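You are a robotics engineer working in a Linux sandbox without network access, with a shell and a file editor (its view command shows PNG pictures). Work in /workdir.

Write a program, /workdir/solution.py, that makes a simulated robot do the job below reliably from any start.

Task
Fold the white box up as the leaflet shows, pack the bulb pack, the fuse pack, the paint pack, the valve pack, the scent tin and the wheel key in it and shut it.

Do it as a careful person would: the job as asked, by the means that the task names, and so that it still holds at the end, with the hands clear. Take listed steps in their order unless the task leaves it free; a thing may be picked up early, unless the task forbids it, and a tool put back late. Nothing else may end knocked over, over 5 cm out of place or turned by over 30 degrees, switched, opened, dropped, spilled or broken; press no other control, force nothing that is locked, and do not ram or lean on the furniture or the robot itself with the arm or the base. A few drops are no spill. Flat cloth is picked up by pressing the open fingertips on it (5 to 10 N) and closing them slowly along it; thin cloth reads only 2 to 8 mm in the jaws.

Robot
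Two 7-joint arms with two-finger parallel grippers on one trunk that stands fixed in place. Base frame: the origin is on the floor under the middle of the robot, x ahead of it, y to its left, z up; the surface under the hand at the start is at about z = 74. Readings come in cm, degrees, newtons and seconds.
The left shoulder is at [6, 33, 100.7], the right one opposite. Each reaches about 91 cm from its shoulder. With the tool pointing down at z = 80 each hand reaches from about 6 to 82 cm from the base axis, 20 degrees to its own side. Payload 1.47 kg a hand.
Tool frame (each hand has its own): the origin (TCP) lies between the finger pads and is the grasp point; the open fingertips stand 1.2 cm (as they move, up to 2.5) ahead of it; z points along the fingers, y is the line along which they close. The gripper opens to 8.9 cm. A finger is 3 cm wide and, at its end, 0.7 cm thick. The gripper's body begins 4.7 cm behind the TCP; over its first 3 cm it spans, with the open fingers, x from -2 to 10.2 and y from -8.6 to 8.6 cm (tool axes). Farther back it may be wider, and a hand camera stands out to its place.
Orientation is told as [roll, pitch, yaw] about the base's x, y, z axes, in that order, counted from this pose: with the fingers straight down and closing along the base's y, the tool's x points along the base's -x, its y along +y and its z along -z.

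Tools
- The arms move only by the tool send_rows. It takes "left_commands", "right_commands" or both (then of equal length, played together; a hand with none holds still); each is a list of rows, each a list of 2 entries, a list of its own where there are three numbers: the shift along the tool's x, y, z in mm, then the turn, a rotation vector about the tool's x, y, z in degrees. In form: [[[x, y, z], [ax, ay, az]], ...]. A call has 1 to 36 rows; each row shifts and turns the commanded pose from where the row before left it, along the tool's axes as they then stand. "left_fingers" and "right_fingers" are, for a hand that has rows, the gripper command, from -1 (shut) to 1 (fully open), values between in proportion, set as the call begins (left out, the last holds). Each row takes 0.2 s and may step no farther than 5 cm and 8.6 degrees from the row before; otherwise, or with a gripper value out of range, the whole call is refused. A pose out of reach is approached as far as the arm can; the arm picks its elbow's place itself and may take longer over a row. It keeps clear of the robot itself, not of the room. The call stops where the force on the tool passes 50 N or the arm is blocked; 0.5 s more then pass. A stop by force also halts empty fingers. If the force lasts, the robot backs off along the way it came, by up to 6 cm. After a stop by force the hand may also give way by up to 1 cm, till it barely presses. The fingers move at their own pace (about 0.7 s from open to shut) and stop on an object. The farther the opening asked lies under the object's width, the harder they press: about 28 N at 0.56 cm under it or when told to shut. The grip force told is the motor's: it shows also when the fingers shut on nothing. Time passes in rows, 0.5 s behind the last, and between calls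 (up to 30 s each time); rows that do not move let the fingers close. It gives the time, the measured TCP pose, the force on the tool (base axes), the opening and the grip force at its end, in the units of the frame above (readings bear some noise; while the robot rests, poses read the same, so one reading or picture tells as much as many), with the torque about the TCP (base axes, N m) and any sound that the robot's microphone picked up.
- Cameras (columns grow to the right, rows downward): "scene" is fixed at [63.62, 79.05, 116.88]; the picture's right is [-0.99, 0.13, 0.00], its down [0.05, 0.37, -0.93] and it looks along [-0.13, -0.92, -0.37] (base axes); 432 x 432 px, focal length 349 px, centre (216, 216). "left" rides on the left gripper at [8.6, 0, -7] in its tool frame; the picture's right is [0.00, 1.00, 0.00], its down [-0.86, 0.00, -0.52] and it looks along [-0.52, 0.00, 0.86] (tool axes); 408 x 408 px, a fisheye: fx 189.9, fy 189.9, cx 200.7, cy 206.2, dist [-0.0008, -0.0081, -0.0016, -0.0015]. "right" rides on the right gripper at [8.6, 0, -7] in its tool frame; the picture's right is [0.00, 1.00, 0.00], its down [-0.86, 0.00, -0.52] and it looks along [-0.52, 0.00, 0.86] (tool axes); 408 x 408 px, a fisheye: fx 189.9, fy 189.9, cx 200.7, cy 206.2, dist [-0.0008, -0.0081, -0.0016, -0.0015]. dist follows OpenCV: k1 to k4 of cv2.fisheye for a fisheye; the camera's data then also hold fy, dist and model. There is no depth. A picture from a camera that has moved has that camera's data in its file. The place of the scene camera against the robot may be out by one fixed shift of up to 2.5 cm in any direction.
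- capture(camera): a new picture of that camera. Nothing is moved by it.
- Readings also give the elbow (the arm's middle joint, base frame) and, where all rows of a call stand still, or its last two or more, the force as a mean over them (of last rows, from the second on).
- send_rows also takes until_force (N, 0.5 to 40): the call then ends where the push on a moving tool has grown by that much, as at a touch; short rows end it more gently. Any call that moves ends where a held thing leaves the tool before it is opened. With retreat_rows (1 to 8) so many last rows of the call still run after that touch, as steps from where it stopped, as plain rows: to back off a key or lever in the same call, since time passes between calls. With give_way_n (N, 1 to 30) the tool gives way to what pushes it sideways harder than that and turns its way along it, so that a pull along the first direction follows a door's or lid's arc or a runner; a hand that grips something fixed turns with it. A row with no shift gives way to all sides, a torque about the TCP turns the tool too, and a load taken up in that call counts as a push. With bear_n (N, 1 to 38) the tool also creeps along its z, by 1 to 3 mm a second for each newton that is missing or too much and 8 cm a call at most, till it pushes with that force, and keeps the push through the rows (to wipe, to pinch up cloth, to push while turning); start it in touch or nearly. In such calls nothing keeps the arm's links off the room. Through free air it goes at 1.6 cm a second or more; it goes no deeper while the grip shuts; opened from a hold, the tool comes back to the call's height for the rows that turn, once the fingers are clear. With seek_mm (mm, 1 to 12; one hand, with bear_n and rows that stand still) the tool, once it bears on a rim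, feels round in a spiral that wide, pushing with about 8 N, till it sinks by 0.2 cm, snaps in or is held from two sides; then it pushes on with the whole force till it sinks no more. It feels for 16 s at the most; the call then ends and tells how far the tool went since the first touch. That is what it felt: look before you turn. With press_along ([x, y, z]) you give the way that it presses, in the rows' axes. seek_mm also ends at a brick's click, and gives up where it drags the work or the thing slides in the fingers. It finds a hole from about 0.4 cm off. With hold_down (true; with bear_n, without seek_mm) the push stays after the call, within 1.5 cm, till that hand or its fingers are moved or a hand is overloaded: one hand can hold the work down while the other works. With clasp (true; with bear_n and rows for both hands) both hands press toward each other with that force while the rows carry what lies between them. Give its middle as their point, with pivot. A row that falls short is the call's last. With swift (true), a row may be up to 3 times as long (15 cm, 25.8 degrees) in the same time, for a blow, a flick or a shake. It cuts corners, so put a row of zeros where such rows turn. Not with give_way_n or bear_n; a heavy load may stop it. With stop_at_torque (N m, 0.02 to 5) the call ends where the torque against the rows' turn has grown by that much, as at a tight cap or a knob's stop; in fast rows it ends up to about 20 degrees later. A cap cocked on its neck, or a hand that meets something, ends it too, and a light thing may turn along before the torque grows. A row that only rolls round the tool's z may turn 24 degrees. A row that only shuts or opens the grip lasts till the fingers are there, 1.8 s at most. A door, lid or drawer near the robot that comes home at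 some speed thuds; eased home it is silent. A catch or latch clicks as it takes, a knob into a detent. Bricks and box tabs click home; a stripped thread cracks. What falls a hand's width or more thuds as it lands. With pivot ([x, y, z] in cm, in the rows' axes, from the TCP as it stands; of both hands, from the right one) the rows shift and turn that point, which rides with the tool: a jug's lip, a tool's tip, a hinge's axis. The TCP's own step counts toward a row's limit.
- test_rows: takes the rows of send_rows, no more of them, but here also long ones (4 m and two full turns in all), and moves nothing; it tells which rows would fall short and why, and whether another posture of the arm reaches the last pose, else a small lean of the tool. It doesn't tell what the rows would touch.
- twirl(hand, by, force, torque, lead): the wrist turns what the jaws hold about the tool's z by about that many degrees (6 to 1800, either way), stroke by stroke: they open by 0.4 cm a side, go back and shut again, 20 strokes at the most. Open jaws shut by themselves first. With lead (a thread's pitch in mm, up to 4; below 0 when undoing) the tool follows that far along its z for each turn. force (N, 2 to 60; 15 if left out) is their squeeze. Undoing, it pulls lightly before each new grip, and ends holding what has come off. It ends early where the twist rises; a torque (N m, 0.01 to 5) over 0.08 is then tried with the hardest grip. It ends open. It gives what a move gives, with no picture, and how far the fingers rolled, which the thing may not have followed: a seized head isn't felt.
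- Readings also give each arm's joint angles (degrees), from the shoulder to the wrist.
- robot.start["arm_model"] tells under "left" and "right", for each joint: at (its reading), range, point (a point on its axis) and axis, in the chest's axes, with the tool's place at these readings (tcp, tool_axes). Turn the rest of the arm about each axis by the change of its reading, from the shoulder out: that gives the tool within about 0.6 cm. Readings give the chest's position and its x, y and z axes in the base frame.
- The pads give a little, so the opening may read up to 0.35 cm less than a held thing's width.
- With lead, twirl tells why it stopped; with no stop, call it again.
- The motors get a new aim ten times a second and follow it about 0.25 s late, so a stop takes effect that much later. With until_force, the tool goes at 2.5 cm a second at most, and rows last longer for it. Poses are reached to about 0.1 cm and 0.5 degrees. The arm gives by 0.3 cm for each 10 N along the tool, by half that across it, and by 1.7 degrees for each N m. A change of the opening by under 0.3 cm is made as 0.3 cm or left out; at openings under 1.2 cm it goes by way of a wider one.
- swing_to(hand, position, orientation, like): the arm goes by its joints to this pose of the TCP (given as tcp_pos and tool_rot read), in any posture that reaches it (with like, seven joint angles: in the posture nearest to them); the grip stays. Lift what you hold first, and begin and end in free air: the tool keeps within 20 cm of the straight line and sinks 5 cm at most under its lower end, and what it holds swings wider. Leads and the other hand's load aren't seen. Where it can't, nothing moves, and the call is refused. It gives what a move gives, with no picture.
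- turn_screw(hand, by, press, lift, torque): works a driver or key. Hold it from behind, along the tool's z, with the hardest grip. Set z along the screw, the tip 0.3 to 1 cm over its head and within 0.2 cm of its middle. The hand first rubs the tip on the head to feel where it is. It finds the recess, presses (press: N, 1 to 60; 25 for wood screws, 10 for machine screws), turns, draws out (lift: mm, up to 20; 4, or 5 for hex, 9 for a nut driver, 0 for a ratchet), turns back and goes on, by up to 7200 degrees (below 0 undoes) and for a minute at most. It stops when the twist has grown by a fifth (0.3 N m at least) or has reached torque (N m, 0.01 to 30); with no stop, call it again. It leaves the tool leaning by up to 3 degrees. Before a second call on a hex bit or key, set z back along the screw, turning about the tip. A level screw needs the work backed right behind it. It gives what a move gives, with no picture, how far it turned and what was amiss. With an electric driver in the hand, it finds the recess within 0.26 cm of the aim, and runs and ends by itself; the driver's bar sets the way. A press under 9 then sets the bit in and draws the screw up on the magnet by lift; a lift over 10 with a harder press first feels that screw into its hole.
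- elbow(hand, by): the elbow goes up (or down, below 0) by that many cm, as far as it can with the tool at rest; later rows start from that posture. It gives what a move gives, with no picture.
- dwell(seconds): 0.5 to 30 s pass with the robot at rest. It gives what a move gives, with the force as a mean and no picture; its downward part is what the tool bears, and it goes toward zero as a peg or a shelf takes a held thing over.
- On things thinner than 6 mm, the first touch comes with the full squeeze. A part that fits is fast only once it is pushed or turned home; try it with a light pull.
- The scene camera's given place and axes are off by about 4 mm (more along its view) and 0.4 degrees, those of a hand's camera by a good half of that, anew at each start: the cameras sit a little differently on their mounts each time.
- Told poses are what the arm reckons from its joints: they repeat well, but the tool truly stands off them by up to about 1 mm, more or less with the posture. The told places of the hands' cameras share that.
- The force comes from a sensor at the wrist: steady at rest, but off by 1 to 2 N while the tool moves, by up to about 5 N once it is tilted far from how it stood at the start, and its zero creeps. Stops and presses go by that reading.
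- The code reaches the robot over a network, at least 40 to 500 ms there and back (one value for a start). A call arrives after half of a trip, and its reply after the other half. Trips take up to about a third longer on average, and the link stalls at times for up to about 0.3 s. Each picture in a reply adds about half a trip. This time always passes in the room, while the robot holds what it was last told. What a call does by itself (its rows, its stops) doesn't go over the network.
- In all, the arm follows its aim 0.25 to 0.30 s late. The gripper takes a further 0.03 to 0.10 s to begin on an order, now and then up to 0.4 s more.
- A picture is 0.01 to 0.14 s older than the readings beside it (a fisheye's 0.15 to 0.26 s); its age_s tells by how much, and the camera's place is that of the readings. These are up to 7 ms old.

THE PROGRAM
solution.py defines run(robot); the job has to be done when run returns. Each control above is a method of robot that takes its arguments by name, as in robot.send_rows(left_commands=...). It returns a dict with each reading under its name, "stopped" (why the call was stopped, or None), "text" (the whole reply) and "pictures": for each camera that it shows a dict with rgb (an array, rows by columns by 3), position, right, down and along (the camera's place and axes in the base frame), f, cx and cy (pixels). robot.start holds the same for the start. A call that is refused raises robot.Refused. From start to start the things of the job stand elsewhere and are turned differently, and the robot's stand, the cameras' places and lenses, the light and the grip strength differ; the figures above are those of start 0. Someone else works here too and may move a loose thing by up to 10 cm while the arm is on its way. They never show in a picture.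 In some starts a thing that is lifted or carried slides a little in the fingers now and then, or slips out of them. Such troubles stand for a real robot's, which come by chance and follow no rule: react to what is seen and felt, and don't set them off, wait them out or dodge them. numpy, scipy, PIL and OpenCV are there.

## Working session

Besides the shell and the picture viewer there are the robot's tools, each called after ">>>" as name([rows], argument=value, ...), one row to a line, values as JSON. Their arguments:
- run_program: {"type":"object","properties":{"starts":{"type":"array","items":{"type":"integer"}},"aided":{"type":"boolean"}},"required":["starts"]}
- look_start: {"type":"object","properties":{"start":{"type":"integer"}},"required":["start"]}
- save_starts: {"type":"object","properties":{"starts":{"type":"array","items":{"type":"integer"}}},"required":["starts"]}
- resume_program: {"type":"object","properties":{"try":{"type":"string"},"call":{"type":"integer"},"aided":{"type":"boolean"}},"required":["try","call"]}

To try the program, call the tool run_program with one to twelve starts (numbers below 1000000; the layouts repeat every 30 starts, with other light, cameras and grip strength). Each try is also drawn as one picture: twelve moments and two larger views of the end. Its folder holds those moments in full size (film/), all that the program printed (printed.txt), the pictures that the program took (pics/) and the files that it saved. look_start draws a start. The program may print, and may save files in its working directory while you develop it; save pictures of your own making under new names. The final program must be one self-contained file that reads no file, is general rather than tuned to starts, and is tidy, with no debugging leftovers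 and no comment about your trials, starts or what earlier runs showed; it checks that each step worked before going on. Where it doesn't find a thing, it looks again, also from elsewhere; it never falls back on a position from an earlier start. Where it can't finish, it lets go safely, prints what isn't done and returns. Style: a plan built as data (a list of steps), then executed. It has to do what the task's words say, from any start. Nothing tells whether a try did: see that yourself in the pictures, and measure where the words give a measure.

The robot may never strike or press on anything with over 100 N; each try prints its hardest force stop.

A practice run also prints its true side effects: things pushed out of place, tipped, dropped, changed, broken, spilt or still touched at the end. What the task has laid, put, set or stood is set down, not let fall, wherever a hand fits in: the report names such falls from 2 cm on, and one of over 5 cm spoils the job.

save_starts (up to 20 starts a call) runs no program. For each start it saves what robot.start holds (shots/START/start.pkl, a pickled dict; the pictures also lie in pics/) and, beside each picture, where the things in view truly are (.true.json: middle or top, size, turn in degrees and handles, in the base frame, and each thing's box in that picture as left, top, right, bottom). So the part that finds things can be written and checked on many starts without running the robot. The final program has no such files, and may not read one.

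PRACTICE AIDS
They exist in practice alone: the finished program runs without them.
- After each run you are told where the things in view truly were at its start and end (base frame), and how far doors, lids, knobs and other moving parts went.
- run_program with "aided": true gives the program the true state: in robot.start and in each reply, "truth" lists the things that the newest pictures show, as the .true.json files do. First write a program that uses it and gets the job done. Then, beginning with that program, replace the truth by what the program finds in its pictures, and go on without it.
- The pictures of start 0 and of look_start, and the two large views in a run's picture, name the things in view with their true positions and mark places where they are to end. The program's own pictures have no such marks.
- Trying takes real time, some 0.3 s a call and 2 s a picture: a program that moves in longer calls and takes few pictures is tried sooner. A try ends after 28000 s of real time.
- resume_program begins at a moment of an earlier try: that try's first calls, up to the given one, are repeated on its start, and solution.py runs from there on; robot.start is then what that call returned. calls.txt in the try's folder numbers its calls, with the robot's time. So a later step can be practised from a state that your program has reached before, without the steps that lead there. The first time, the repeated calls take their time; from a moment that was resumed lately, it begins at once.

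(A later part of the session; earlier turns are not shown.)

```bash
cd /workdir; cat src/a_geometry.py src/b_box.py src/c_vision.py
```

```text
"""Fold the white mailer box, pack the six things in it and shut it.

The flat blank is laid along the table's edge so that a finger gets under its panels. One hand holds
it down while the other folds each panel past square, because the creases spring back. The hand
cameras measure the box and its folds after every step. Lengths are in cm, angles in degrees.
"""
from collections import namedtuple
from contextlib import suppress
from functools import partial
from itertools import product

import cv2
import numpy as np
from scipy.ndimage import map_coordinates
from scipy.optimize import least_squares, minimize
from scipy.spatial.transform import Rotation

X, Y, Z = np.eye(3)
TABLE = 74.0
SIGN = {'left': 1, 'right': -1}
TRIES = 4


class Trouble(Exception):
    """A step went wrong; it may be tried again after a new look."""


# ---------------------------------------------------------------- geometry

def vec(*values):
    return np.array(values, float)


def norm(v):
    return float(np.linalg.norm(v))


def unit(v):
    return v / (np.linalg.norm(v, axis=-1, keepdims=True) + 1e-12)


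def cos(angle):
    return np.cos(np.radians(angle))


def sin(angle):
    return np.sin(np.radians(angle))


def wrap(angle, period=360):
    return (angle + period / 2) % period - period / 2


def heading(angle):
    return vec(cos(angle), sin(angle), 0)


def bearing(v):
    return float(np.degrees(np.arctan2(v[1], v[0])))


def spin(rotvec):
    return Rotation.from_rotvec(np.radians(rotvec)).as_matrix()


def turn(a, b):
    """Rotation vector from orientation a to orientation b, in the axes of a."""
    return np.degrees(Rotation.from_matrix(a.T @ b).as_rotvec())


def tool(camera=0, toward=0, lean=0):
    """Fingers down with the camera on the given bearing, the wrist then leant toward another bearing."""
    x = heading(camera)
    return spin(heading(toward + 90) * lean) @ np.c_[x, np.cross(-Z, x), -Z]


# ---------------------------------------------------------------- the box
# Box axes: origin on the table under the middle of the base, a away from the robot, v toward the lid.

CARD, HALF = 0.3, 0.15                         # the card's thickness, and half of it
SIDE, FRONT, BACK = 10.16, -8.16, 8.16         # where the creases lie on the flat blank
TOP, INNER, LID, WING, FLAP, EAR = -12.97, -13.62, 12.97, 9.7, 28.27, 7.83
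WALL, TUCK = 4.8, 3.9                          # width of a wall, and of a wing or the flap
Panel = namedtuple('Panel', 'parent hinge out outline')
ENDS = {'far': 1, 'near': -1}


def blank_panels():
    def across(parent, v, out, half):
        return Panel(parent, vec(0, v, HALF), out, half + [(-a, w) for a, w in half[::-1]])

    panels = {
        'base': across(None, 0, Y, [(SIDE, FRONT), (SIDE, BACK)]),
        'front wall': across('base', FRONT, -Y, [(SIDE, TOP), (SIDE, FRONT)]),
        'wall top': across('front wall', TOP, -Y, [(9.95, INNER), (9.95, TOP)]),
        'inner wall': across('wall top', INNER, -Y, [(3.7, -18.2), (4.0, -18.5), (7.2, -18.5), (7.5, -18.2),
                                                     (9.55, -18.2), (9.85, INNER)]),
        'back wall': across('base', BACK, Y, [(10.0, BACK), (10.0, LID)]),
        'lid': across('back wall', LID, Y, [(WING, LID), (WING, FLAP)]),
        'flap': across('lid', FLAP, Y, [(9.1, FLAP), (8.0, 32.2)]),
    }
    for end, s in ENDS.items():
        for name, parent, hinge, out, outline in (
            ('side', 'base', (SIDE, 0), X, [(SIDE, -EAR), (14.95, -EAR), (14.95, EAR), (SIDE, EAR)]),
            ('front ear', end + ' side', (0, -EAR), -Y,
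             [(10.45, -13.7), (13.85, -13.7), (14.8, -11.8), (14.8, -EAR), (10.45, -EAR)]),
            ('back ear', end + ' side', (0, EAR), Y,
             [(10.45, EAR), (14.8, EAR), (14.8, 11.3), (13.8, 13.25), (10.45, 13.25)]),
            ('wing', 'lid', (WING, 0), X,
             [(WING, 13.5), (11.1, 14.2), (12.1, 15.2), (13.6, 18), (13.6, 26), (WING, 27.5)]),
        ):
            flip = vec(s, 1, 1)
            panels[f'{end} {name}'] = Panel(parent, vec(*hinge, HALF) * flip, out * flip,
                                            [(s * a, v) for a, v in outline[::s]])
    return panels


PANELS = blank_panels()
NAMES = list(PANELS)
STEEPEST = 100                                 # no crease stays folded farther


def family(name):
    """A panel and all that hang on it."""
    return [name] + [m for child, p in PANELS.items() if p.parent == name for m in family(child)]


def outline_points():
    """Rows of: panel, crease that the point lies on (or -1), point, way along the edge, way out."""
    rows = []
    for i, name in enumerate(NAMES):
        corners = np.array([(a, v, HALF) for a, v in PANELS[name].outline])
        for p, q in zip(corners, np.roll(corners, -1, 0)):
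            along, n = unit(q - p), int(norm(q - p) / 0.6)
            for point in (p + (q - p) * (k + 0.5) / n for k in range(n)):
                crease = -1
                for j, (other, panel) in enumerate(PANELS.items()):
                    joined = other == name or panel.parent == name
                    inside = cv2.pointPolygonTest(np.float32(panel.outline), tuple(point[:2]), True) > -0.02
                    if j and joined and inside and abs((point - panel.hinge) @ panel.out) < 0.02:
                        crease = j
                rows.append([i, crease, *point, *along, *np.cross(along, Z)])
    table = np.array(rows)
    return table[:, 0].astype(int), table[:, 1].astype(int), table[:, 2:5], table[:, 5:8], table[:, 8:]


OWNER, CREASE, POINT, ALONG, OUTWARD = outline_points()


class Box:
    """Where the box lies, which way its lid points and how far each panel is folded."""

    def __init__(self, x, y, lid, folds=None):
        self.centre, self.lid = vec(x, y, TABLE), lid
        self.folds = dict(folds or dict.fromkeys(NAMES, 0.0))
        self.side = 1 if sin(lid) > 0 else -1
        self.axes = np.c_[self.side * heading(lid - 90), heading(lid), Z]
        self.rear, self.fore = ('left', 'right')[::self.side]      # the hands on the lid's and the front's side

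    def moved(self, dx=0.0, dy=0.0, dturn=0.0, folds=None):
        return Box(self.centre[0] + dx, self.centre[1] + dy, self.lid + dturn, {**self.folds, **(folds or {})})

    def world(self, point):
        return self.centre + np.asarray(point, float) @ self.axes.T

    def local(self, point):
        return (point - self.centre) @ self.axes

    def encloses(self, points, margin=0.0):
        """Whether points lie over the base."""
        return np.all(np.abs(self.local(points)[..., :2]) < vec(SIDE, BACK) + margin, -1)

    def at(self, point, rot, spot):
        """The hand's pose that puts a spot of the tool on a point; point and rot are in box axes."""
        return self.world(vec(*point) - rot @ vec(*spot)), self.axes @ rot @ np.diag([1.0, self.side, 1.0])

    def spot_of(self, pose, spot):
        return self.local(pose[0] + pose[1] @ (vec(*spot) * vec(1, self.side, 1)))

    def frames(self):
        """For each panel, the rotation and the shift that take the flat blank's points to the base frame."""
        bends = spin([np.cross(p.out, Z) * self.folds[name] for name, p in PANELS.items()])
        placed = {None: (self.axes, self.centre)}
        for (name, panel), bend in zip(PANELS.items(), bends):
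            rot, shift = placed[panel.parent]
            placed[name] = rot @ bend, shift + rot @ (panel.hinge - bend @ panel.hinge)
        return np.array([placed[n][0] for n in NAMES]), np.array([placed[n][1] for n in NAMES])

    def top(self):
        """The height of the highest panel above the table."""
        return max(corners[:, 2].max() for corners in self.corners()) - TABLE

    def corners(self):
        return [np.array([(a, v, HALF) for a, v in p.outline]) @ rot.T + shift
                for p, rot, shift in zip(PANELS.values(), *self.frames())]


# ---------------------------------------------------------------- pictures

WOOD = vec(144, 112, 75)
GLARE = 0.3                                    # pixels by which white card looks larger than it is
CELL = 0.5                                     # the map of the table top
MAP_X, MAP_Y = np.arange(20, 110, CELL), np.arange(-80, 80, CELL)
MAP = np.stack([*np.meshgrid(MAP_X, MAP_Y, indexing='ij'), np.full((len(MAP_X), len(MAP_Y)), TABLE)], -1)


def cells(points):
    """Map column and row of points, as OpenCV draws them."""
    return np.stack([points[..., 1] - MAP_Y[0], points[..., 0] - MAP_X[0]], -1) / CELL


def pick(image, uv, order=1):
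    return map_coordinates(image, [uv[..., 1], uv[..., 0]], order=order, mode='constant')


class Shot:
    """A picture from a hand's camera, with what is needed to measure in it."""

    def __init__(self, hand, picture, gap, mount):
        self.hand = hand
        self.told = vec(*picture['position']), np.array([picture[k] for k in ('right', 'down', 'along')], float)
        self.focal = vec(picture['f'], picture.get('fy', picture['f']))
        self.middle = vec(picture['cx'], picture['cy']) - 0.5
        self.lens = np.r_[np.asarray(picture.get('dist', np.zeros(4)), float)[::-1], 1.0]
        self.remount(mount)
        self.rgb = cv2.GaussianBlur(np.asarray(picture['rgb'], np.float32), (0, 0), 0.6)
        red, green, blue = np.moveaxis(self.rgb, -1, 0)
        self.light = np.log(green + 20)
        self.warmth = (red - blue) / (red + blue + 20)
        rows, columns = np.indices(red.shape)
        off = (np.stack([columns, rows], -1) - self.middle) / self.focal * 190
        fingers = np.abs(np.abs(off[..., 0]) - 8.4 * gap) < 22 + 1.5 * gap + np.clip(off[..., 1] - 50, 0, 50) * 1.7
        hand_itself = (off[..., 1] > 100) | (fingers & (off[..., 1] > 12))
        self.usable = ((np.hypot(off[..., 0], off[..., 1]) < 196) & ~hand_itself).astype(np.float32)
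        warm = (self.usable > 0) & (self.warmth > 0.17) & (self.warmth < 0.45) & (red > 1.1 * green)
        tone = np.log(self.rgb + 8)
        tone -= np.median(tone[warm], 0) if warm.sum() > 3000 else np.log(WOOD + 8)
        self.bright = tone[..., 1]             # brightness, redness and blueness beside the wood's
        self.red, self.blue = tone[..., 0] - self.bright, tone[..., 2] - self.bright
        self.wood = (np.abs(self.blue + 0.02) < 0.2) & (np.abs(self.red + 0.55 * self.blue) < 0.12)

    def remount(self, mount):
        """Correct the told place of the camera by a shift and a turn in its own axes."""
        self.eye, self.axes = self.told[0] + mount[:3] @ self.told[1], spin(mount[3:]) @ self.told[1]

    def project(self, points):
        q = (points - self.eye) @ self.axes.T
        r = np.hypot(q[..., 0], q[..., 1]) + 1e-9
        angle = np.minimum(np.arctan2(r, q[..., 2]), 1.4)
        return self.middle + self.focal * q[..., :2] * (angle * np.polyval(self.lens, angle ** 2) / r)[..., None]

    def on_plane(self, uv, z):
        flat = (np.asarray(uv, float) - self.middle) / self.focal
        angle = radius = np.minimum(np.linalg.norm(flat, axis=-1, keepdims=True), 1.2)
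        for _ in range(4):
            angle = radius / np.polyval(self.lens, angle ** 2)
        ray = np.concatenate([unit(flat) * np.sin(angle), np.cos(angle)], -1) @ self.axes
        return self.eye + ray * (z - self.eye[2]) / np.minimum(ray[..., 2:], -1e-3)

    def from_above(self):
        """Maps of the table's plane: where it shows bare wood, and where something white."""
        uv = self.project(MAP)
        seen = pick(self.usable, uv, 0) > 0
        wood, blue, bright = (pick(np.float32(image), uv) for image in (self.wood, self.blue, self.bright))
        return seen & (wood > 0.5), seen & (blue > 0.22) & (blue < 0.55) & (bright > 0.1)

    def edge_strength(self, uv, normal, offsets):
        """How much each place along the normals looks like the edge of a piece of card, from 0 to 1."""
        places = uv[:, None] + normal[:, None] * offsets[:, None]
        step = normal[:, None] * 0.9
        light, warmth = (pick(image, places + step) - pick(image, places - step)
                         for image in (self.light, self.warmth))
        raw = np.maximum(0.6 * np.abs(light) + 1.5 * np.where((warmth > 0) | (light > 0), warmth, 0), 0)
        return raw / (raw + 0.15)


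# ---------------------------------------------------------------- finding the box

def outline_in(shot, box, wanted=None):
    """The outline points that a picture shows: their numbers, which face is seen, pixels and normals."""
    rots, shifts = box.frames()
    index = np.arange(len(OWNER)) if wanted is None else np.flatnonzero(np.isin(OWNER, wanted))
    rot = rots[OWNER[index]]
    point, along, outward = (np.einsum('nij,nj->ni', rot, v[index]) for v in (POINT, ALONG, OUTWARD))
    point += shifts[OWNER[index]]
    face = np.sign(np.sum((shot.eye - point) * rot[:, :, 2], 1))
    point += HALF * face[:, None] * rot[:, :, 2]
    uv = shot.project(point)
    folded = vec(*(box.folds[n] for n in NAMES))[CREASE[index]] > 40
    shown = (pick(shot.usable, uv, 0) > 0) & ((CREASE[index] < 0) | (folded & (face < 0)))
    for i, panel in enumerate(PANELS.values()):
        start, eye = (point - shifts[i]) @ rots[i], (shot.eye - shifts[i]) @ rots[i]
        share = (HALF - start[:, 2]) / (eye[2] - start[:, 2] + 1e-9)
        crossing = (start + share[:, None] * (eye - start))[:, :2]
        corners = cv2.convexHull(np.float32(panel.outline))[:, 0]
        sides = np.roll(corners, -1, 0) - corners
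        inside = np.all((crossing[:, None] - corners) * unit(sides[:, ::-1] * (-1, 1)) @ vec(1, 1) > -0.1, 1)
        shown &= ~(inside & (share > 0.005) & (share < 1) & (OWNER[index] != i))
    run = shot.project(point + 0.2 * along) - uv
    shown &= np.linalg.norm(run, axis=1) > 0.3
    normal = unit(run[:, ::-1] * (1, -1))
    normal *= np.where(np.sum(normal * (shot.project(point + 0.2 * outward) - uv), 1) < 0, -1, 1)[:, None]
    return index[shown], face[shown], uv[shown], normal[shown]


def edge_matches(shot, box, reach):
    """For each outline point in view, the likeliest edge within reach (pixels) and its strength."""
    index, face, uv, normal = outline_in(shot, box)
    offsets = np.linspace(-reach, reach, int(8 * reach) + 1)
    strength = shot.edge_strength(uv, normal, offsets)
    best = np.argmax(strength * (1 - 0.25 * (offsets / reach) ** 2), 1)
    return index, face, uv + normal * (offsets[best, None] - GLARE), normal, strength[np.arange(len(best)), best]


def agreement(shots, box, reach=1.5):
    """The share of the outline in view that has an edge under it."""
    strength = np.concatenate([edge_matches(shot, box, reach)[4] for shot in shots])
    return float(np.sum(strength > 0.45) / (len(strength) + 10))


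def fit_box(shots, box, free=(), mounts=None, reaches=(6, 3, 2)):
    """Lay the outline on the pictures' edges. Named folds and the cameras' mounts may be fitted too."""
    hands = sorted(mounts or ())
    slack = np.r_[[10, 10, 30], np.full(len(free), 8.0), np.tile([0.2] * 3 + [0.25] * 3, len(hands))]

    def trial(change):
        for shot in shots if hands else ():
            shot.remount(mounts[shot.hand] + change[3 + len(free):].reshape(-1, 6)[hands.index(shot.hand)])
        return box.moved(*change[:3], {n: box.folds[n] + d for n, d in zip(free, change[3:])})

    def misfit(change, matches):
        rots, shifts = trial(change).frames()
        parts = []
        for shot, (index, face, target, normal, strength) in zip(shots, matches):
            point = np.einsum('nij,nj->ni', rots[OWNER[index]], POINT[index] + np.outer(face, Z) * HALF)
            error = np.sum((shot.project(point + shifts[OWNER[index]]) - target) * normal, 1)
            parts.append(np.sign(error) * np.sqrt(np.log1p(error ** 2)) * np.clip(3 * strength - 1, 0, 1))
        return np.concatenate(parts + [change / slack])

    change = np.zeros(len(slack))
    for reach in reaches:
        matches = [edge_matches(shot, trial(change), reach) for shot in shots]
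        change = least_squares(misfit, change, args=(matches,), x_scale=slack, max_nfev=15).x
    box = trial(change)
    for hand, delta in zip(hands, change[3 + len(free):].reshape(-1, 6)):
        mounts[hand] = mounts[hand] + delta
    return box


def read_folds(shots, box, names):
    """The box with one fold, or two in a row, set to the angles that fit the pictures best."""
    wanted = [NAMES.index(n) for n in family(names[0])]

    def score(angles, blur):
        trial, total = box.moved(folds=dict(zip(names, angles))), 0.0
        for shot in shots:
            index, _, uv, normal = outline_in(shot, trial, wanted)
            strength = shot.edge_strength(uv, normal, np.arange(-blur, blur + 0.1, 0.6)).max(1)
            total += np.sum(strength[CREASE[index] != wanted[0]] - 0.3)
        return total

    step, blur = (2.0, 0.6) if len(names) == 1 else (6.0, 1.8)
    best = max(product(*(np.arange(0, STEEPEST, step) for _ in names)), key=lambda t: score(t, blur))
    best = max(product(*(t + np.arange(-4, 5) for t in best)), key=lambda t: score(t, 0.6))
    return box.moved(folds=dict(zip(names, best)))


def search_box(shot, box, turns, edge):
    """Find the box anywhere on the table by its white shape, trying it turned by each of the angles."""
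    bare, white = shot.from_above()
    pad = 70
    evidence = np.pad((np.float32(white) - np.float32(bare)) * (MAP[..., 0] > edge), pad)
    found = []
    for angle in turns:
        trial, shape = box.moved(dturn=angle), np.zeros((2 * pad + 1, 2 * pad + 1), np.uint8)
        for corners in trial.corners():
            rise = np.minimum((corners[:, 2:] - TABLE) / (shot.eye[2] - TABLE), 0.6)
            shadow = shot.eye + (corners - shot.eye) / (1 - rise)
            cv2.fillPoly(shape, [np.int32(np.round(cells(shadow) - cells(box.centre) + pad))], 1)
        template = 2 * np.float32(shape) - cv2.dilate(shape, np.ones((11, 11), np.uint8))
        _, best, _, (column, row) = cv2.minMaxLoc(cv2.matchTemplate(evidence, template, cv2.TM_CCORR))
        found.append((best, angle, MAP[row, column] - box.centre))
    _, angle, shift = max(found, key=lambda f: f[0])
    return box.moved(shift[0], shift[1], angle)


def table_edge(shots):
    """The x of the table's near edge, from pictures taken above the table; None if they don't show it."""
    xs, starts = np.arange(20, 60, 0.1), []
    for shot in shots:
        uv = shot.project(np.stack(np.broadcast_arrays(xs, shot.eye[1] + np.arange(-24, 25)[:, None], TABLE), -1))
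        seen, wood = (np.uint8(pick(np.float32(image), uv) > 0.5) for image in (shot.usable, shot.wood))
        wood = cv2.morphologyEx(wood & seen, cv2.MORPH_OPEN, np.ones((1, 21), np.uint8))
        starts += [xs[i] for row, i in enumerate(np.argmax(wood, 1)) if i > 10 and seen[row, i - 10]]
    agreeing = [x for x in starts if sum(abs(x - other) < 0.3 for other in starts) >= 10]
    return float(np.median([x for x in agreeing if x < min(agreeing) + 1])) if agreeing else None
```

```bash
cd /workdir; cat src/d_things.py src/e_rig.py
```

```text
# ---------------------------------------------------------------- finding the things to pack

def black_metal(shot):
    core = (shot.bright < -0.5) & (np.hypot(shot.red + 0.2, shot.blue - 0.33) < 0.22)
    return (cv2.dilate(np.uint8(core), np.ones((3, 3), np.uint8)) > 0) & (shot.blue < 0.55) & (shot.red > -0.42)


def tinted(low, high, least):
    """A test for a range of hues of some strength, on a picture's tones as they stand beside the card's."""
    def test(red, blue, bright):
        hue = np.degrees(np.arctan2(blue, red))
        return (np.hypot(red, blue) > least) & (hue > low) & (hue < high)

    return test


Kind = namedtuple('Kind', 'size round on_card on_wood share', defaults=[0.17])     # share: of it that shows its colour
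KINDS = {
    'bulb pack': Kind((6.2, 3.8, 3.4), False, tinted(-70, -25, 0.32),
                      lambda s: (s.red > 0.22) & (s.blue < -0.55 * s.red - 0.1)),
    'fuse pack': Kind((5.2, 4.0, 2.0), False, tinted(-175, -120, 0.08), lambda s: (s.red < -0.42) & (s.blue < 0.25)),
    'paint pack': Kind((8.4, 2.7, 2.7), False, tinted(-18, 25, 0.22),
                       lambda s: (s.red > 0.33) & (s.blue > -0.3 * s.red)),
    'valve pack': Kind((7.0, 3.6, 2.2), False, tinted(95, 145, 0.18), lambda s: (s.blue > 0.56) & (s.red < -0.3)),
    'scent tin': Kind((5.2, 5.2, 2.7), True, tinted(-105, -73, 0.3), lambda s: (np.abs(s.red + 0.1) < 0.25)
                      & (s.bright > -0.2) & (s.red + 0.55 * s.blue < -0.16) & (s.blue < 0.1)),
    'wheel key': Kind((2.8, 2.8, 3.6), True, lambda red, blue, bright: (bright < -0.9) & (np.hypot(red, blue) < 0.2),
                      black_metal, 0.6),
}
Thing = namedtuple('Thing', 'name foot yaw size merit')        # size: along yaw, across it, upright
CIRCLE = np.array([heading(angle)[:2] for angle in range(0, 360, 20)])


def solid(thing):
    """Points whose hull is the thing."""
    if KINDS[thing.name].round:
        rings = ((0.5, 0), (0.5, 0.6), (0.4, 1)) if thing.name == 'wheel key' else ((0.5, 0), (0.5, 1))
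        points = [(*(radius * way), z) for radius, z in rings for way in CIRCLE]
    else:
        points = [(x, y, z) for x in (-0.5, 0.5) for y in (-0.5, 0.5) for z in (0, 1)]
    return thing.foot + (np.array(points) * thing.size) @ spin(Z * thing.yaw).T


def stances(name):
    """The sizes with which a thing can lie on the table, the usual one first."""
    a, b, c = KINDS[name].size
    return [(a, b, c)] if KINDS[name].round else list(dict.fromkeys([(a, b, c), (a, c, b), (b, c, a)]))


def depth_in(shot, thing, pixels):
    """How far each pixel lies inside the thing's silhouette."""
    hull = cv2.convexHull(np.float32(shot.project(solid(thing))))[:, 0]
    inward = unit((np.roll(hull, -1, 0) - hull)[:, ::-1] * (-1, 1))
    return (pixels @ inward.T - np.sum(hull * inward, 1)).min(1)


def fit_thing(shot, name, own, known, seed, boxed):
    """The pose near a pixel in which the thing's silhouette covers its own colour and no bare wood."""
    length, _, height = KINDS[name].size
    floor = TABLE + boxed * CARD
    place = shot.on_plane(seed, floor + height / 2)
    scale = shot.focal[0] / norm(place - shot.eye)
    near = known & (np.hypot(*(np.indices(own.shape) - seed[::-1, None, None])) < (length + 1.5) * scale)
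    pixels, own, bright = np.argwhere(near)[:, ::-1], own[near], shot.bright[near]
    wood = shot.wood[near] & ~own & (not boxed)
    if wood.any():
        wood &= bright < np.percentile(bright[wood], 80) + 0.22
    evidence = own - 0.04 if boxed else np.select([own, wood, bright > -0.6], [1.0, -0.8, 0.7], 0.2)
    clear = 1.0 * ~own if boxed else np.select([own, wood, bright > 0.25], [0.0, 1.0, 0.7], 0.0)

    def thing_at(p, size):
        return Thing(name, vec(p[0], p[1], floor), 20 * p[2], size, 0)

    def cost(p, size):
        return -evidence @ np.clip(depth_in(shot, thing_at(p, size), pixels) / 3 + 0.7, 0, 1)

    starts = [vec(place[0] + dx, place[1] + dy, yaw) for dx in (-1.5, 0, 1.5) for dy in (-1.5, 0, 1.5)
              for yaw in ((0,) if KINDS[name].round else np.arange(0, 9, 1.5))]
    fits = []
    for rank, size in enumerate(stances(name)):
        start = min(starts, key=lambda p: cost(p, size))
        best = minimize(cost, start, (size,), 'Nelder-Mead', options={
            'initial_simplex': start + 0.7 * np.eye(4, 3), 'xatol': 0.02, 'fatol': 1, 'maxfev': 120})
        fits.append((best.fun * (0.88 if rank else 1), thing_at(best.x, size)))
    thing = min(fits, key=lambda fit: fit[0])[1]
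    depth = depth_in(shot, thing, pixels)
    inside, around = depth > 0.5, (depth < -2) & (depth > -3 - 0.4 * scale)
    area = cv2.contourArea(cv2.convexHull(np.float32(shot.project(solid(thing)))))
    if inside.sum() < 0.5 * area or not around.any() or shot.usable[near][inside].mean() < 0.95:
        return None
    coloured = min(1, own[inside].mean() / KINDS[name].share)
    return thing._replace(merit=(1 - wood[inside].mean()) ** 2 * clear[around].mean() * coloured)


def find_thing(shots, name, allowed, edge, box=None):
    """The best match for the named thing on the table, or else in a box, at a place that allowed(point) accepts."""
    found = []
    for shot in shots:
        grid = np.moveaxis(np.indices(shot.usable.shape)[::-1], 0, -1)
        if box:
            known = shot.usable > 0
            inside = known & box.encloses(shot.on_plane(grid, TABLE + 3), -0.7)
            own = inside & KINDS[name].on_card(*(t - np.median(t[inside]) for t in (shot.red, shot.blue, shot.bright)))
        else:
            known = shot.on_plane(grid, TABLE)[..., 0] > edge + 0.4
            own = KINDS[name].on_wood(shot) & (shot.usable > 0) & known
        count, labels = cv2.connectedComponents(cv2.dilate(np.uint8(own), np.ones((7, 7), np.uint8)))
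        for label in range(1, count):
            pixels = np.argwhere((labels == label) & own)[:, ::-1]
            place = shot.on_plane(pixels.mean(0), TABLE + 2)
            sight = shot.eye - place
            area = len(pixels) * (norm(sight) / shot.focal[0]) ** 2
            if 1.2 < area < 70 and sight[2] > 0.62 * norm(sight) and allowed(place):
                found.append(fit_thing(shot, name, own, known, pixels.mean(0), box is not None))
    found = [thing for thing in found if thing and thing.merit > 0.55 and allowed(thing.foot)]
    return max(found, key=lambda thing: thing.merit, default=None)


def distance_to(points, place):
    """How far a place lies outside the hull of some points, seen from above; below 0 inside."""
    return -cv2.pointPolygonTest(cv2.convexHull(np.float32(points[:, :2])), (float(place[0]), float(place[1])), True)


# ---------------------------------------------------------------- moving the arms

DOWN = np.diag([-1.0, 1.0, -1.0])
REACH = 2.48                                   # of the shut fingertips, ahead of the TCP
TIP = (0, 0, REACH)                            # spots on the shut fingertips, in tool axes
CAMERA_EDGE, BACK_EDGE = (1.48, 0, REACH), (-1.48, 0, REACH)
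REAR_FACE, FORE_FACE = (0, -0.52, REACH), (0, 0.52, REACH)
REST, PLAIN = vec(46, 22, TABLE + 31), [15, 0, 0, 120, 0, 60, 0]       # a resting hand's place and joint angles


def shoulder(hand):
    return vec(6, 33 * SIGN[hand], 100.7)


def tip_ahead(gap):
    """How far the fingertips stand ahead of the TCP at this opening."""
    return np.sqrt(30.25 - (gap / 2 - 0.895) ** 2) - 2.95


def lowest_spot(rot):
    return (*(vec(1.48, 0.52) * np.clip(-20 * rot[2, :2], -1, 1)), REACH)


def raised(pose, by):
    return pose[0] + Z * by, pose[1]


def wrist_angles(hand, pose):
    """A pose's lean as a rotation vector, and its camera's bearing counted from the wrist's stop."""
    point, rot = pose
    axis = np.cross(rot[:, 2], Z)
    lean = unit(axis) * np.degrees(np.arctan2(norm(axis), -rot[2, 2]))
    arm = bearing(point - 20 * rot[:, 2] - shoulder(hand))
    return lean, arm + wrap(bearing(spin(-lean) @ rot[:, 0]) - arm)


def leg(hand, start, end, step, angle):
    """Poses, one for each row, that lead straight from start to end."""
    (lean0, camera0), (lean1, camera1) = wrist_angles(hand, start), wrist_angles(hand, end)
    if norm(turn(start[1], end[1])) < 20:
        camera1 = camera0 + wrap(camera1 - camera0)
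    rows = max(norm(end[0] - start[0]) / step, (norm(lean1 - lean0) + abs(camera1 - camera0)) / angle, 0.5)
    return [(start[0] + (end[0] - start[0]) * t,
             spin(lean0 + (lean1 - lean0) * t) @ tool(camera0 + (camera1 - camera0) * t))
            for t in np.linspace(0, 1, int(np.ceil(rows - 1e-6)) + 1)[1:]]


class Rig:
    """The two arms. A pose is the TCP's position and the tool's axes, in the base frame."""

    def __init__(self, robot):
        self.robot, self.reading = robot, robot.start
        self.aim = {hand: self.pose(hand) for hand in SIGN}
        self.trail = {hand: [] for hand in SIGN}               # the way each hand came
        self.pushes = {}                                       # what the hands that hold something down press with
        self.mounts = {hand: np.zeros(6) for hand in SIGN}

    def pose(self, hand):
        rot = Rotation.from_euler('xyz', self.reading[hand + '_tool_rot'], degrees=True).as_matrix()
        return vec(*self.reading[hand + '_tcp_pos']), rot @ DOWN

    def force(self, hand):
        return vec(*self.reading[hand + '_contact_force'])

    def gap(self, hand):
        return self.reading[hand + '_finger_gap']

    def heard(self, sound):
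        return any(line.startswith('heard') and sound in line for line in self.reading['text'].splitlines())

    def gripping(self, hand):
        return self.reading[hand + '_grip_force'] > 1.5 and 'left the tool' not in self.reading['text']

    def shot(self, hand):
        picture = self.robot.capture(camera=hand)['pictures'][hand]
        return Shot(hand, picture, self.gap(hand), self.mounts[hand])

    def wait(self, seconds):
        self.reading = self.robot.dwell(seconds=seconds)

    def play(self, paths, gap, touch):
        """One call. Returns whether the paths were followed to their ends."""
        order = {} if touch is None else {'until_force': touch}
        for hand, path in paths.items():
            order[hand + '_commands'] = [[(10 * (q - p) @ rot).tolist(), turn(rot, then).tolist()]
                                         for (p, rot), (q, then) in zip([self.aim[hand]] + path, path)]
            if gap is not None:
                order[hand + '_fingers'] = float(np.clip(gap / 4.44 - 1, -1, 1))
        try:
            self.reading = self.robot.send_rows(**order)
        except self.robot.Refused as refusal:
            raise Trouble(f'a move was refused: {refusal}')
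        text, stopped = self.reading['text'], self.reading['stopped']
        short = 'out of reach' in text or 'would meet' in text
        for hand, path in paths.items():
            self.aim[hand] = self.pose(hand) if stopped or short else path[-1]
            last = np.argmin([norm(p - self.aim[hand][0]) for p, _ in path]) if stopped or short else len(path)
            self.trail[hand] += path[:last]
            self.pushes.pop(hand, None)
        eased = [hand for hand, (newtons, zero) in self.pushes.items()
                 if stopped and (self.force(hand) - zero)[2] < newtons / 3]        # a stop takes both hands' push off
        self.aim.update({hand: self.pose(hand) for hand in eased})
        if short:
            raise Trouble('a pose is out of reach')
        if stopped and 'left the tool' not in text and 'as much as was asked' not in text:
            raise Trouble(f'the arm was stopped: {stopped}')
        for hand in eased:
            self.bear(hand, *self.pushes[hand])
        return not stopped

    def move(self, ways, gap=None, step=4.0, angle=8.0, still=0, touch=None):
        """Take each hand through its poses. Returns False if a touch or a thing leaving the grip ended it."""
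        paths = {}
        for hand, way in ways.items():
            paths[hand] = [self.aim[hand]]
            for pose in way or [self.aim[hand]]:
                paths[hand] += leg(hand, paths[hand][-1], pose, step, angle)
        count = max(map(len, paths.values())) + still
        paths = {hand: path + path[-1:] * (count - len(path)) for hand, path in paths.items()}
        return all(self.play({hand: path[i:i + 36] for hand, path in paths.items()}, gap, touch)
                   for i in range(1, count, 36))

    def go(self, hand, *way, **options):
        return self.move({hand: way}, **options)

    def over(self, hand, goal, height):
        """The way to a pose that keeps the TCP at least this high above the table until it is over the goal."""
        return [raised(pose, max(0, TABLE + height - pose[0][2])) for pose in (self.aim[hand], goal)] + [goal]

    def bear(self, hand, newtons, zero):
        """Shift the aim of a touching hand till it presses straight down with this force."""
        for _ in range(4):
            excess = self.force(hand) - zero - Z * newtons
            if norm(excess) < 0.15 * newtons + 1:
                break
            point, rot = self.aim[hand]
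            out = unit((point - shoulder(hand)) * (1, 1, 0))
            shift = excess * (0.035, 0.035, 0.05) + 0.02 * (out * excess[2] + Z * (out @ excess))
            self.go(hand, (point + shift, rot), step=0.5)
        self.pushes[hand] = newtons, zero

    def lift_off(self, *hands, by=8):
        """Take the push off straight upward, so that nothing is dragged along."""
        self.move({hand: [raised(self.pose(hand), 0.1), raised(self.pose(hand), by)] for hand in hands})

    def back_out(self, hand):
        """Leave the way the hand came, as far as the first place that is clear above."""
        if self.force(hand)[2] > 8:
            return self.lift_off(hand)
        way = self.trail[hand][::-1]
        clear = [i for i, (point, _) in enumerate(way) if point[2] > TABLE + 10]
        self.go(hand, *way[:clear[0] + 1 if clear else None])

    def rest(self, hand):
        """Swing an arm into its plain posture, high above the table."""
        self.go(hand, raised(self.aim[hand], max(0, REST[2] - self.aim[hand][0][2])))
        with suppress(self.robot.Refused):
            self.reading = self.robot.swing_to(hand=hand, position=(REST * (1, SIGN[hand], 1)).tolist(),
                                               orientation=[0, 0, 180], like=PLAIN)
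        self.aim[hand], self.trail[hand] = self.pose(hand), []

    def untwist(self, *hands):
        """An arm twists at the shoulder over many moves; left so, it runs into its stops."""
        for hand in hands:
            if abs(self.reading[hand + '_joint angles'][2]) > 35:
                self.rest(hand)
```

```bash
cd /workdir; cat src/f_look.py
```

```text
# ---------------------------------------------------------------- looking

CAMERA = (8.6, 0, -7)
ROLLED = dict.fromkeys(('front wall', 'wall top', 'inner wall', 'far side', 'near side', 'far front ear',
                        'near front ear'), 90.0)
VIEWS = ((48, 33, 10), (66, 33, 25), (48, 18, 10), (52, 50, 15), (66, 18, 25))     # camera x, |y|, lean


class Job:
    """What is known of the scene so far."""

    def __init__(self, robot):
        self.rig = Rig(robot)
        self.edge = self.box = None
        self.bare = np.zeros(MAP.shape[:2], bool)              # where the table has been seen bare
        self.things = {}                                       # those that lie loose
        self.packed = {}                                       # those that lie in their places in the box
        self.marks = set()                                     # what was felt or heard to be done
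        self.held = None                                       # the hand that carries a thing

    def clear_height(self):
        """A height of the TCP at which the fingers pass over everything."""
        return max(self.box.top() if self.box else 0, 8) + 6

    def boxed(self, point, margin=0.0):
        return 'locked' in self.marks and self.box.encloses(point, margin)

    def on_table(self, point):
        outline = cv2.convexHull(np.int32(np.argwhere(self.bare)[:, ::-1]))
        return (point[0] > self.edge and not self.boxed(point)
                and cv2.pointPolygonTest(outline, tuple(cells(point)), False) >= 0)

    def note_bare(self, shots):
        for shot in shots:
            bare = np.uint8(shot.from_above()[0] & (MAP[..., 0] > self.edge))
            count, labels = cv2.connectedComponents(cv2.morphologyEx(bare, cv2.MORPH_OPEN, np.ones((3, 3), np.uint8)))
            self.bare |= (labels > 0) & (np.bincount(labels.ravel())[labels] > 1500)

    def note_things(self, shots, names):
        """Look for these things in the box and on the table; the key last, since dark faces of others resemble it."""
        found, overhead = {}, [shot for shot in shots if self.boxed(shot.eye, -1.5)]
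        for name in names:
            others = [solid(thing) for other, thing in {**self.things, **self.packed, **found}.items()
                      if other != name and name == 'wheel key']

            def apart(point):
                return all(distance_to(other, point) > 1.1 for other in others)

            thing = (find_thing(shots, name, lambda point: self.on_table(point) and apart(point), self.edge)
                     or find_thing(overhead, name, apart, self.edge, self.box))
            if thing:
                found[name] = thing
        self.things.update(found)
        return found


def camera_pose(point, rot):
    return vec(*point) - rot @ vec(*CAMERA), rot


def locate_box(job, shots, turns):
    """Search the whole table for the box as it is folded now."""
    prior = job.box or Box(0, 0, 90)
    fits = [fit_box(shots, search_box(shot, prior, turns, job.edge), reaches=(8, 4, 2)) for shot in shots]
    return max(fits, key=lambda box: agreement(shots, box))


def survey(job, attempt=0):
    """Look the table over from more and more places till the box and the loose things are found."""
    rig, shots = job.rig, box_views(job, 15 * attempt) if 'locked' in job.marks else []
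    wanted = [name for name in KINDS if name not in job.packed]
    job.things = {}
    rig.untwist(*SIGN)
    for number, (x, y, lean) in enumerate(VIEWS):
        rot = tool(0, 180, lean)
        poses = {hand: camera_pose((x, sign * (y + 4 * attempt), TABLE + 38), rot) for hand, sign in SIGN.items()}
        rig.move({hand: rig.over(hand, pose, job.clear_height()) for hand, pose in poses.items()}, gap=0, still=2)
        new = [rig.shot(hand) for hand in SIGN]
        shots += new
        job.edge = job.edge or table_edge(new)
        if job.edge is None:
            continue
        job.note_bare(new)
        if job.box is None:
            box = locate_box(job, new, np.arange(0, 360, 5))
            job.box = box if agreement(new, box) > 0.55 else None
        if number and len(job.note_things(shots, wanted)) == len(wanted) and job.box:
            return


def surveyed(job, attempt=0):
    return job.box is not None and len(job.things) + len(job.packed) == len(KINDS)


def box_views(job, camera=0, spread=0):
    """Pictures from over the front and over the lid, with both hands clear of the box."""
    rig, box = job.rig, job.box
    front = (3, -2 - spread, 24) if 'locked' in job.marks else (4, -13 - spread, 33)
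    poses = {box.fore: box.at(front, tool(camera), CAMERA),
             box.rear: box.at((4, 27 + spread, 33), tool(-camera), CAMERA)}
    rig.move({hand: rig.over(hand, pose, job.clear_height()) for hand, pose in poses.items()}, gap=0, still=2)
    shots = [rig.shot(hand) for hand in poses]
    rig.untwist(*SIGN)
    return shots


def measure_box(shots, box, chains):
    box = fit_box(shots, box, reaches=(10, 5, 3))
    for names in chains:
        box = read_folds(shots, box, names)
    bent = [name for name in NAMES if box.folds[name] > 8 and not (name in ROLLED and box.folds['inner wall'])]
    return fit_box(shots, box, bent, reaches=(4, 2, 2))


def look(job, chains=()):
    """Measure where the box is now, and read the named folds anew."""
    for camera, spread in ((0, 0), (25, 4), (-25, 0)):
        shots = box_views(job, camera, spread)
        box = measure_box(shots, job.box, chains)
        if agreement(shots, box) < 0.55:
            other = measure_box(shots, locate_box(job, shots, np.arange(-40, 41, 4)), chains)
            box = max(box, other, key=lambda b: agreement(shots, b))
        if agreement(shots, box) > 0.4:
            moved, job.box = norm(box.centre - job.box.centre), box
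            if moved < 5:
                return shots
    raise Trouble('the box is not to be made out')


def calibrate(job, attempt):
    """Find how the cameras sit on their mounts, from views of the flat blank with the wrists turned."""
    shots = box_views(job, 110, 8) + box_views(job)
    job.box = fit_box(shots, job.box, mounts=job.rig.mounts, reaches=(6, 3, 2, 2))
    if agreement(shots, job.box) > 0.6:
        job.marks.add('calibrated')
        edge = table_edge(shots[2:])
        job.edge = edge if edge and abs(edge - job.edge) < 1 else job.edge
    else:
        job.rig.mounts = {hand: np.zeros(6) for hand in SIGN}
```

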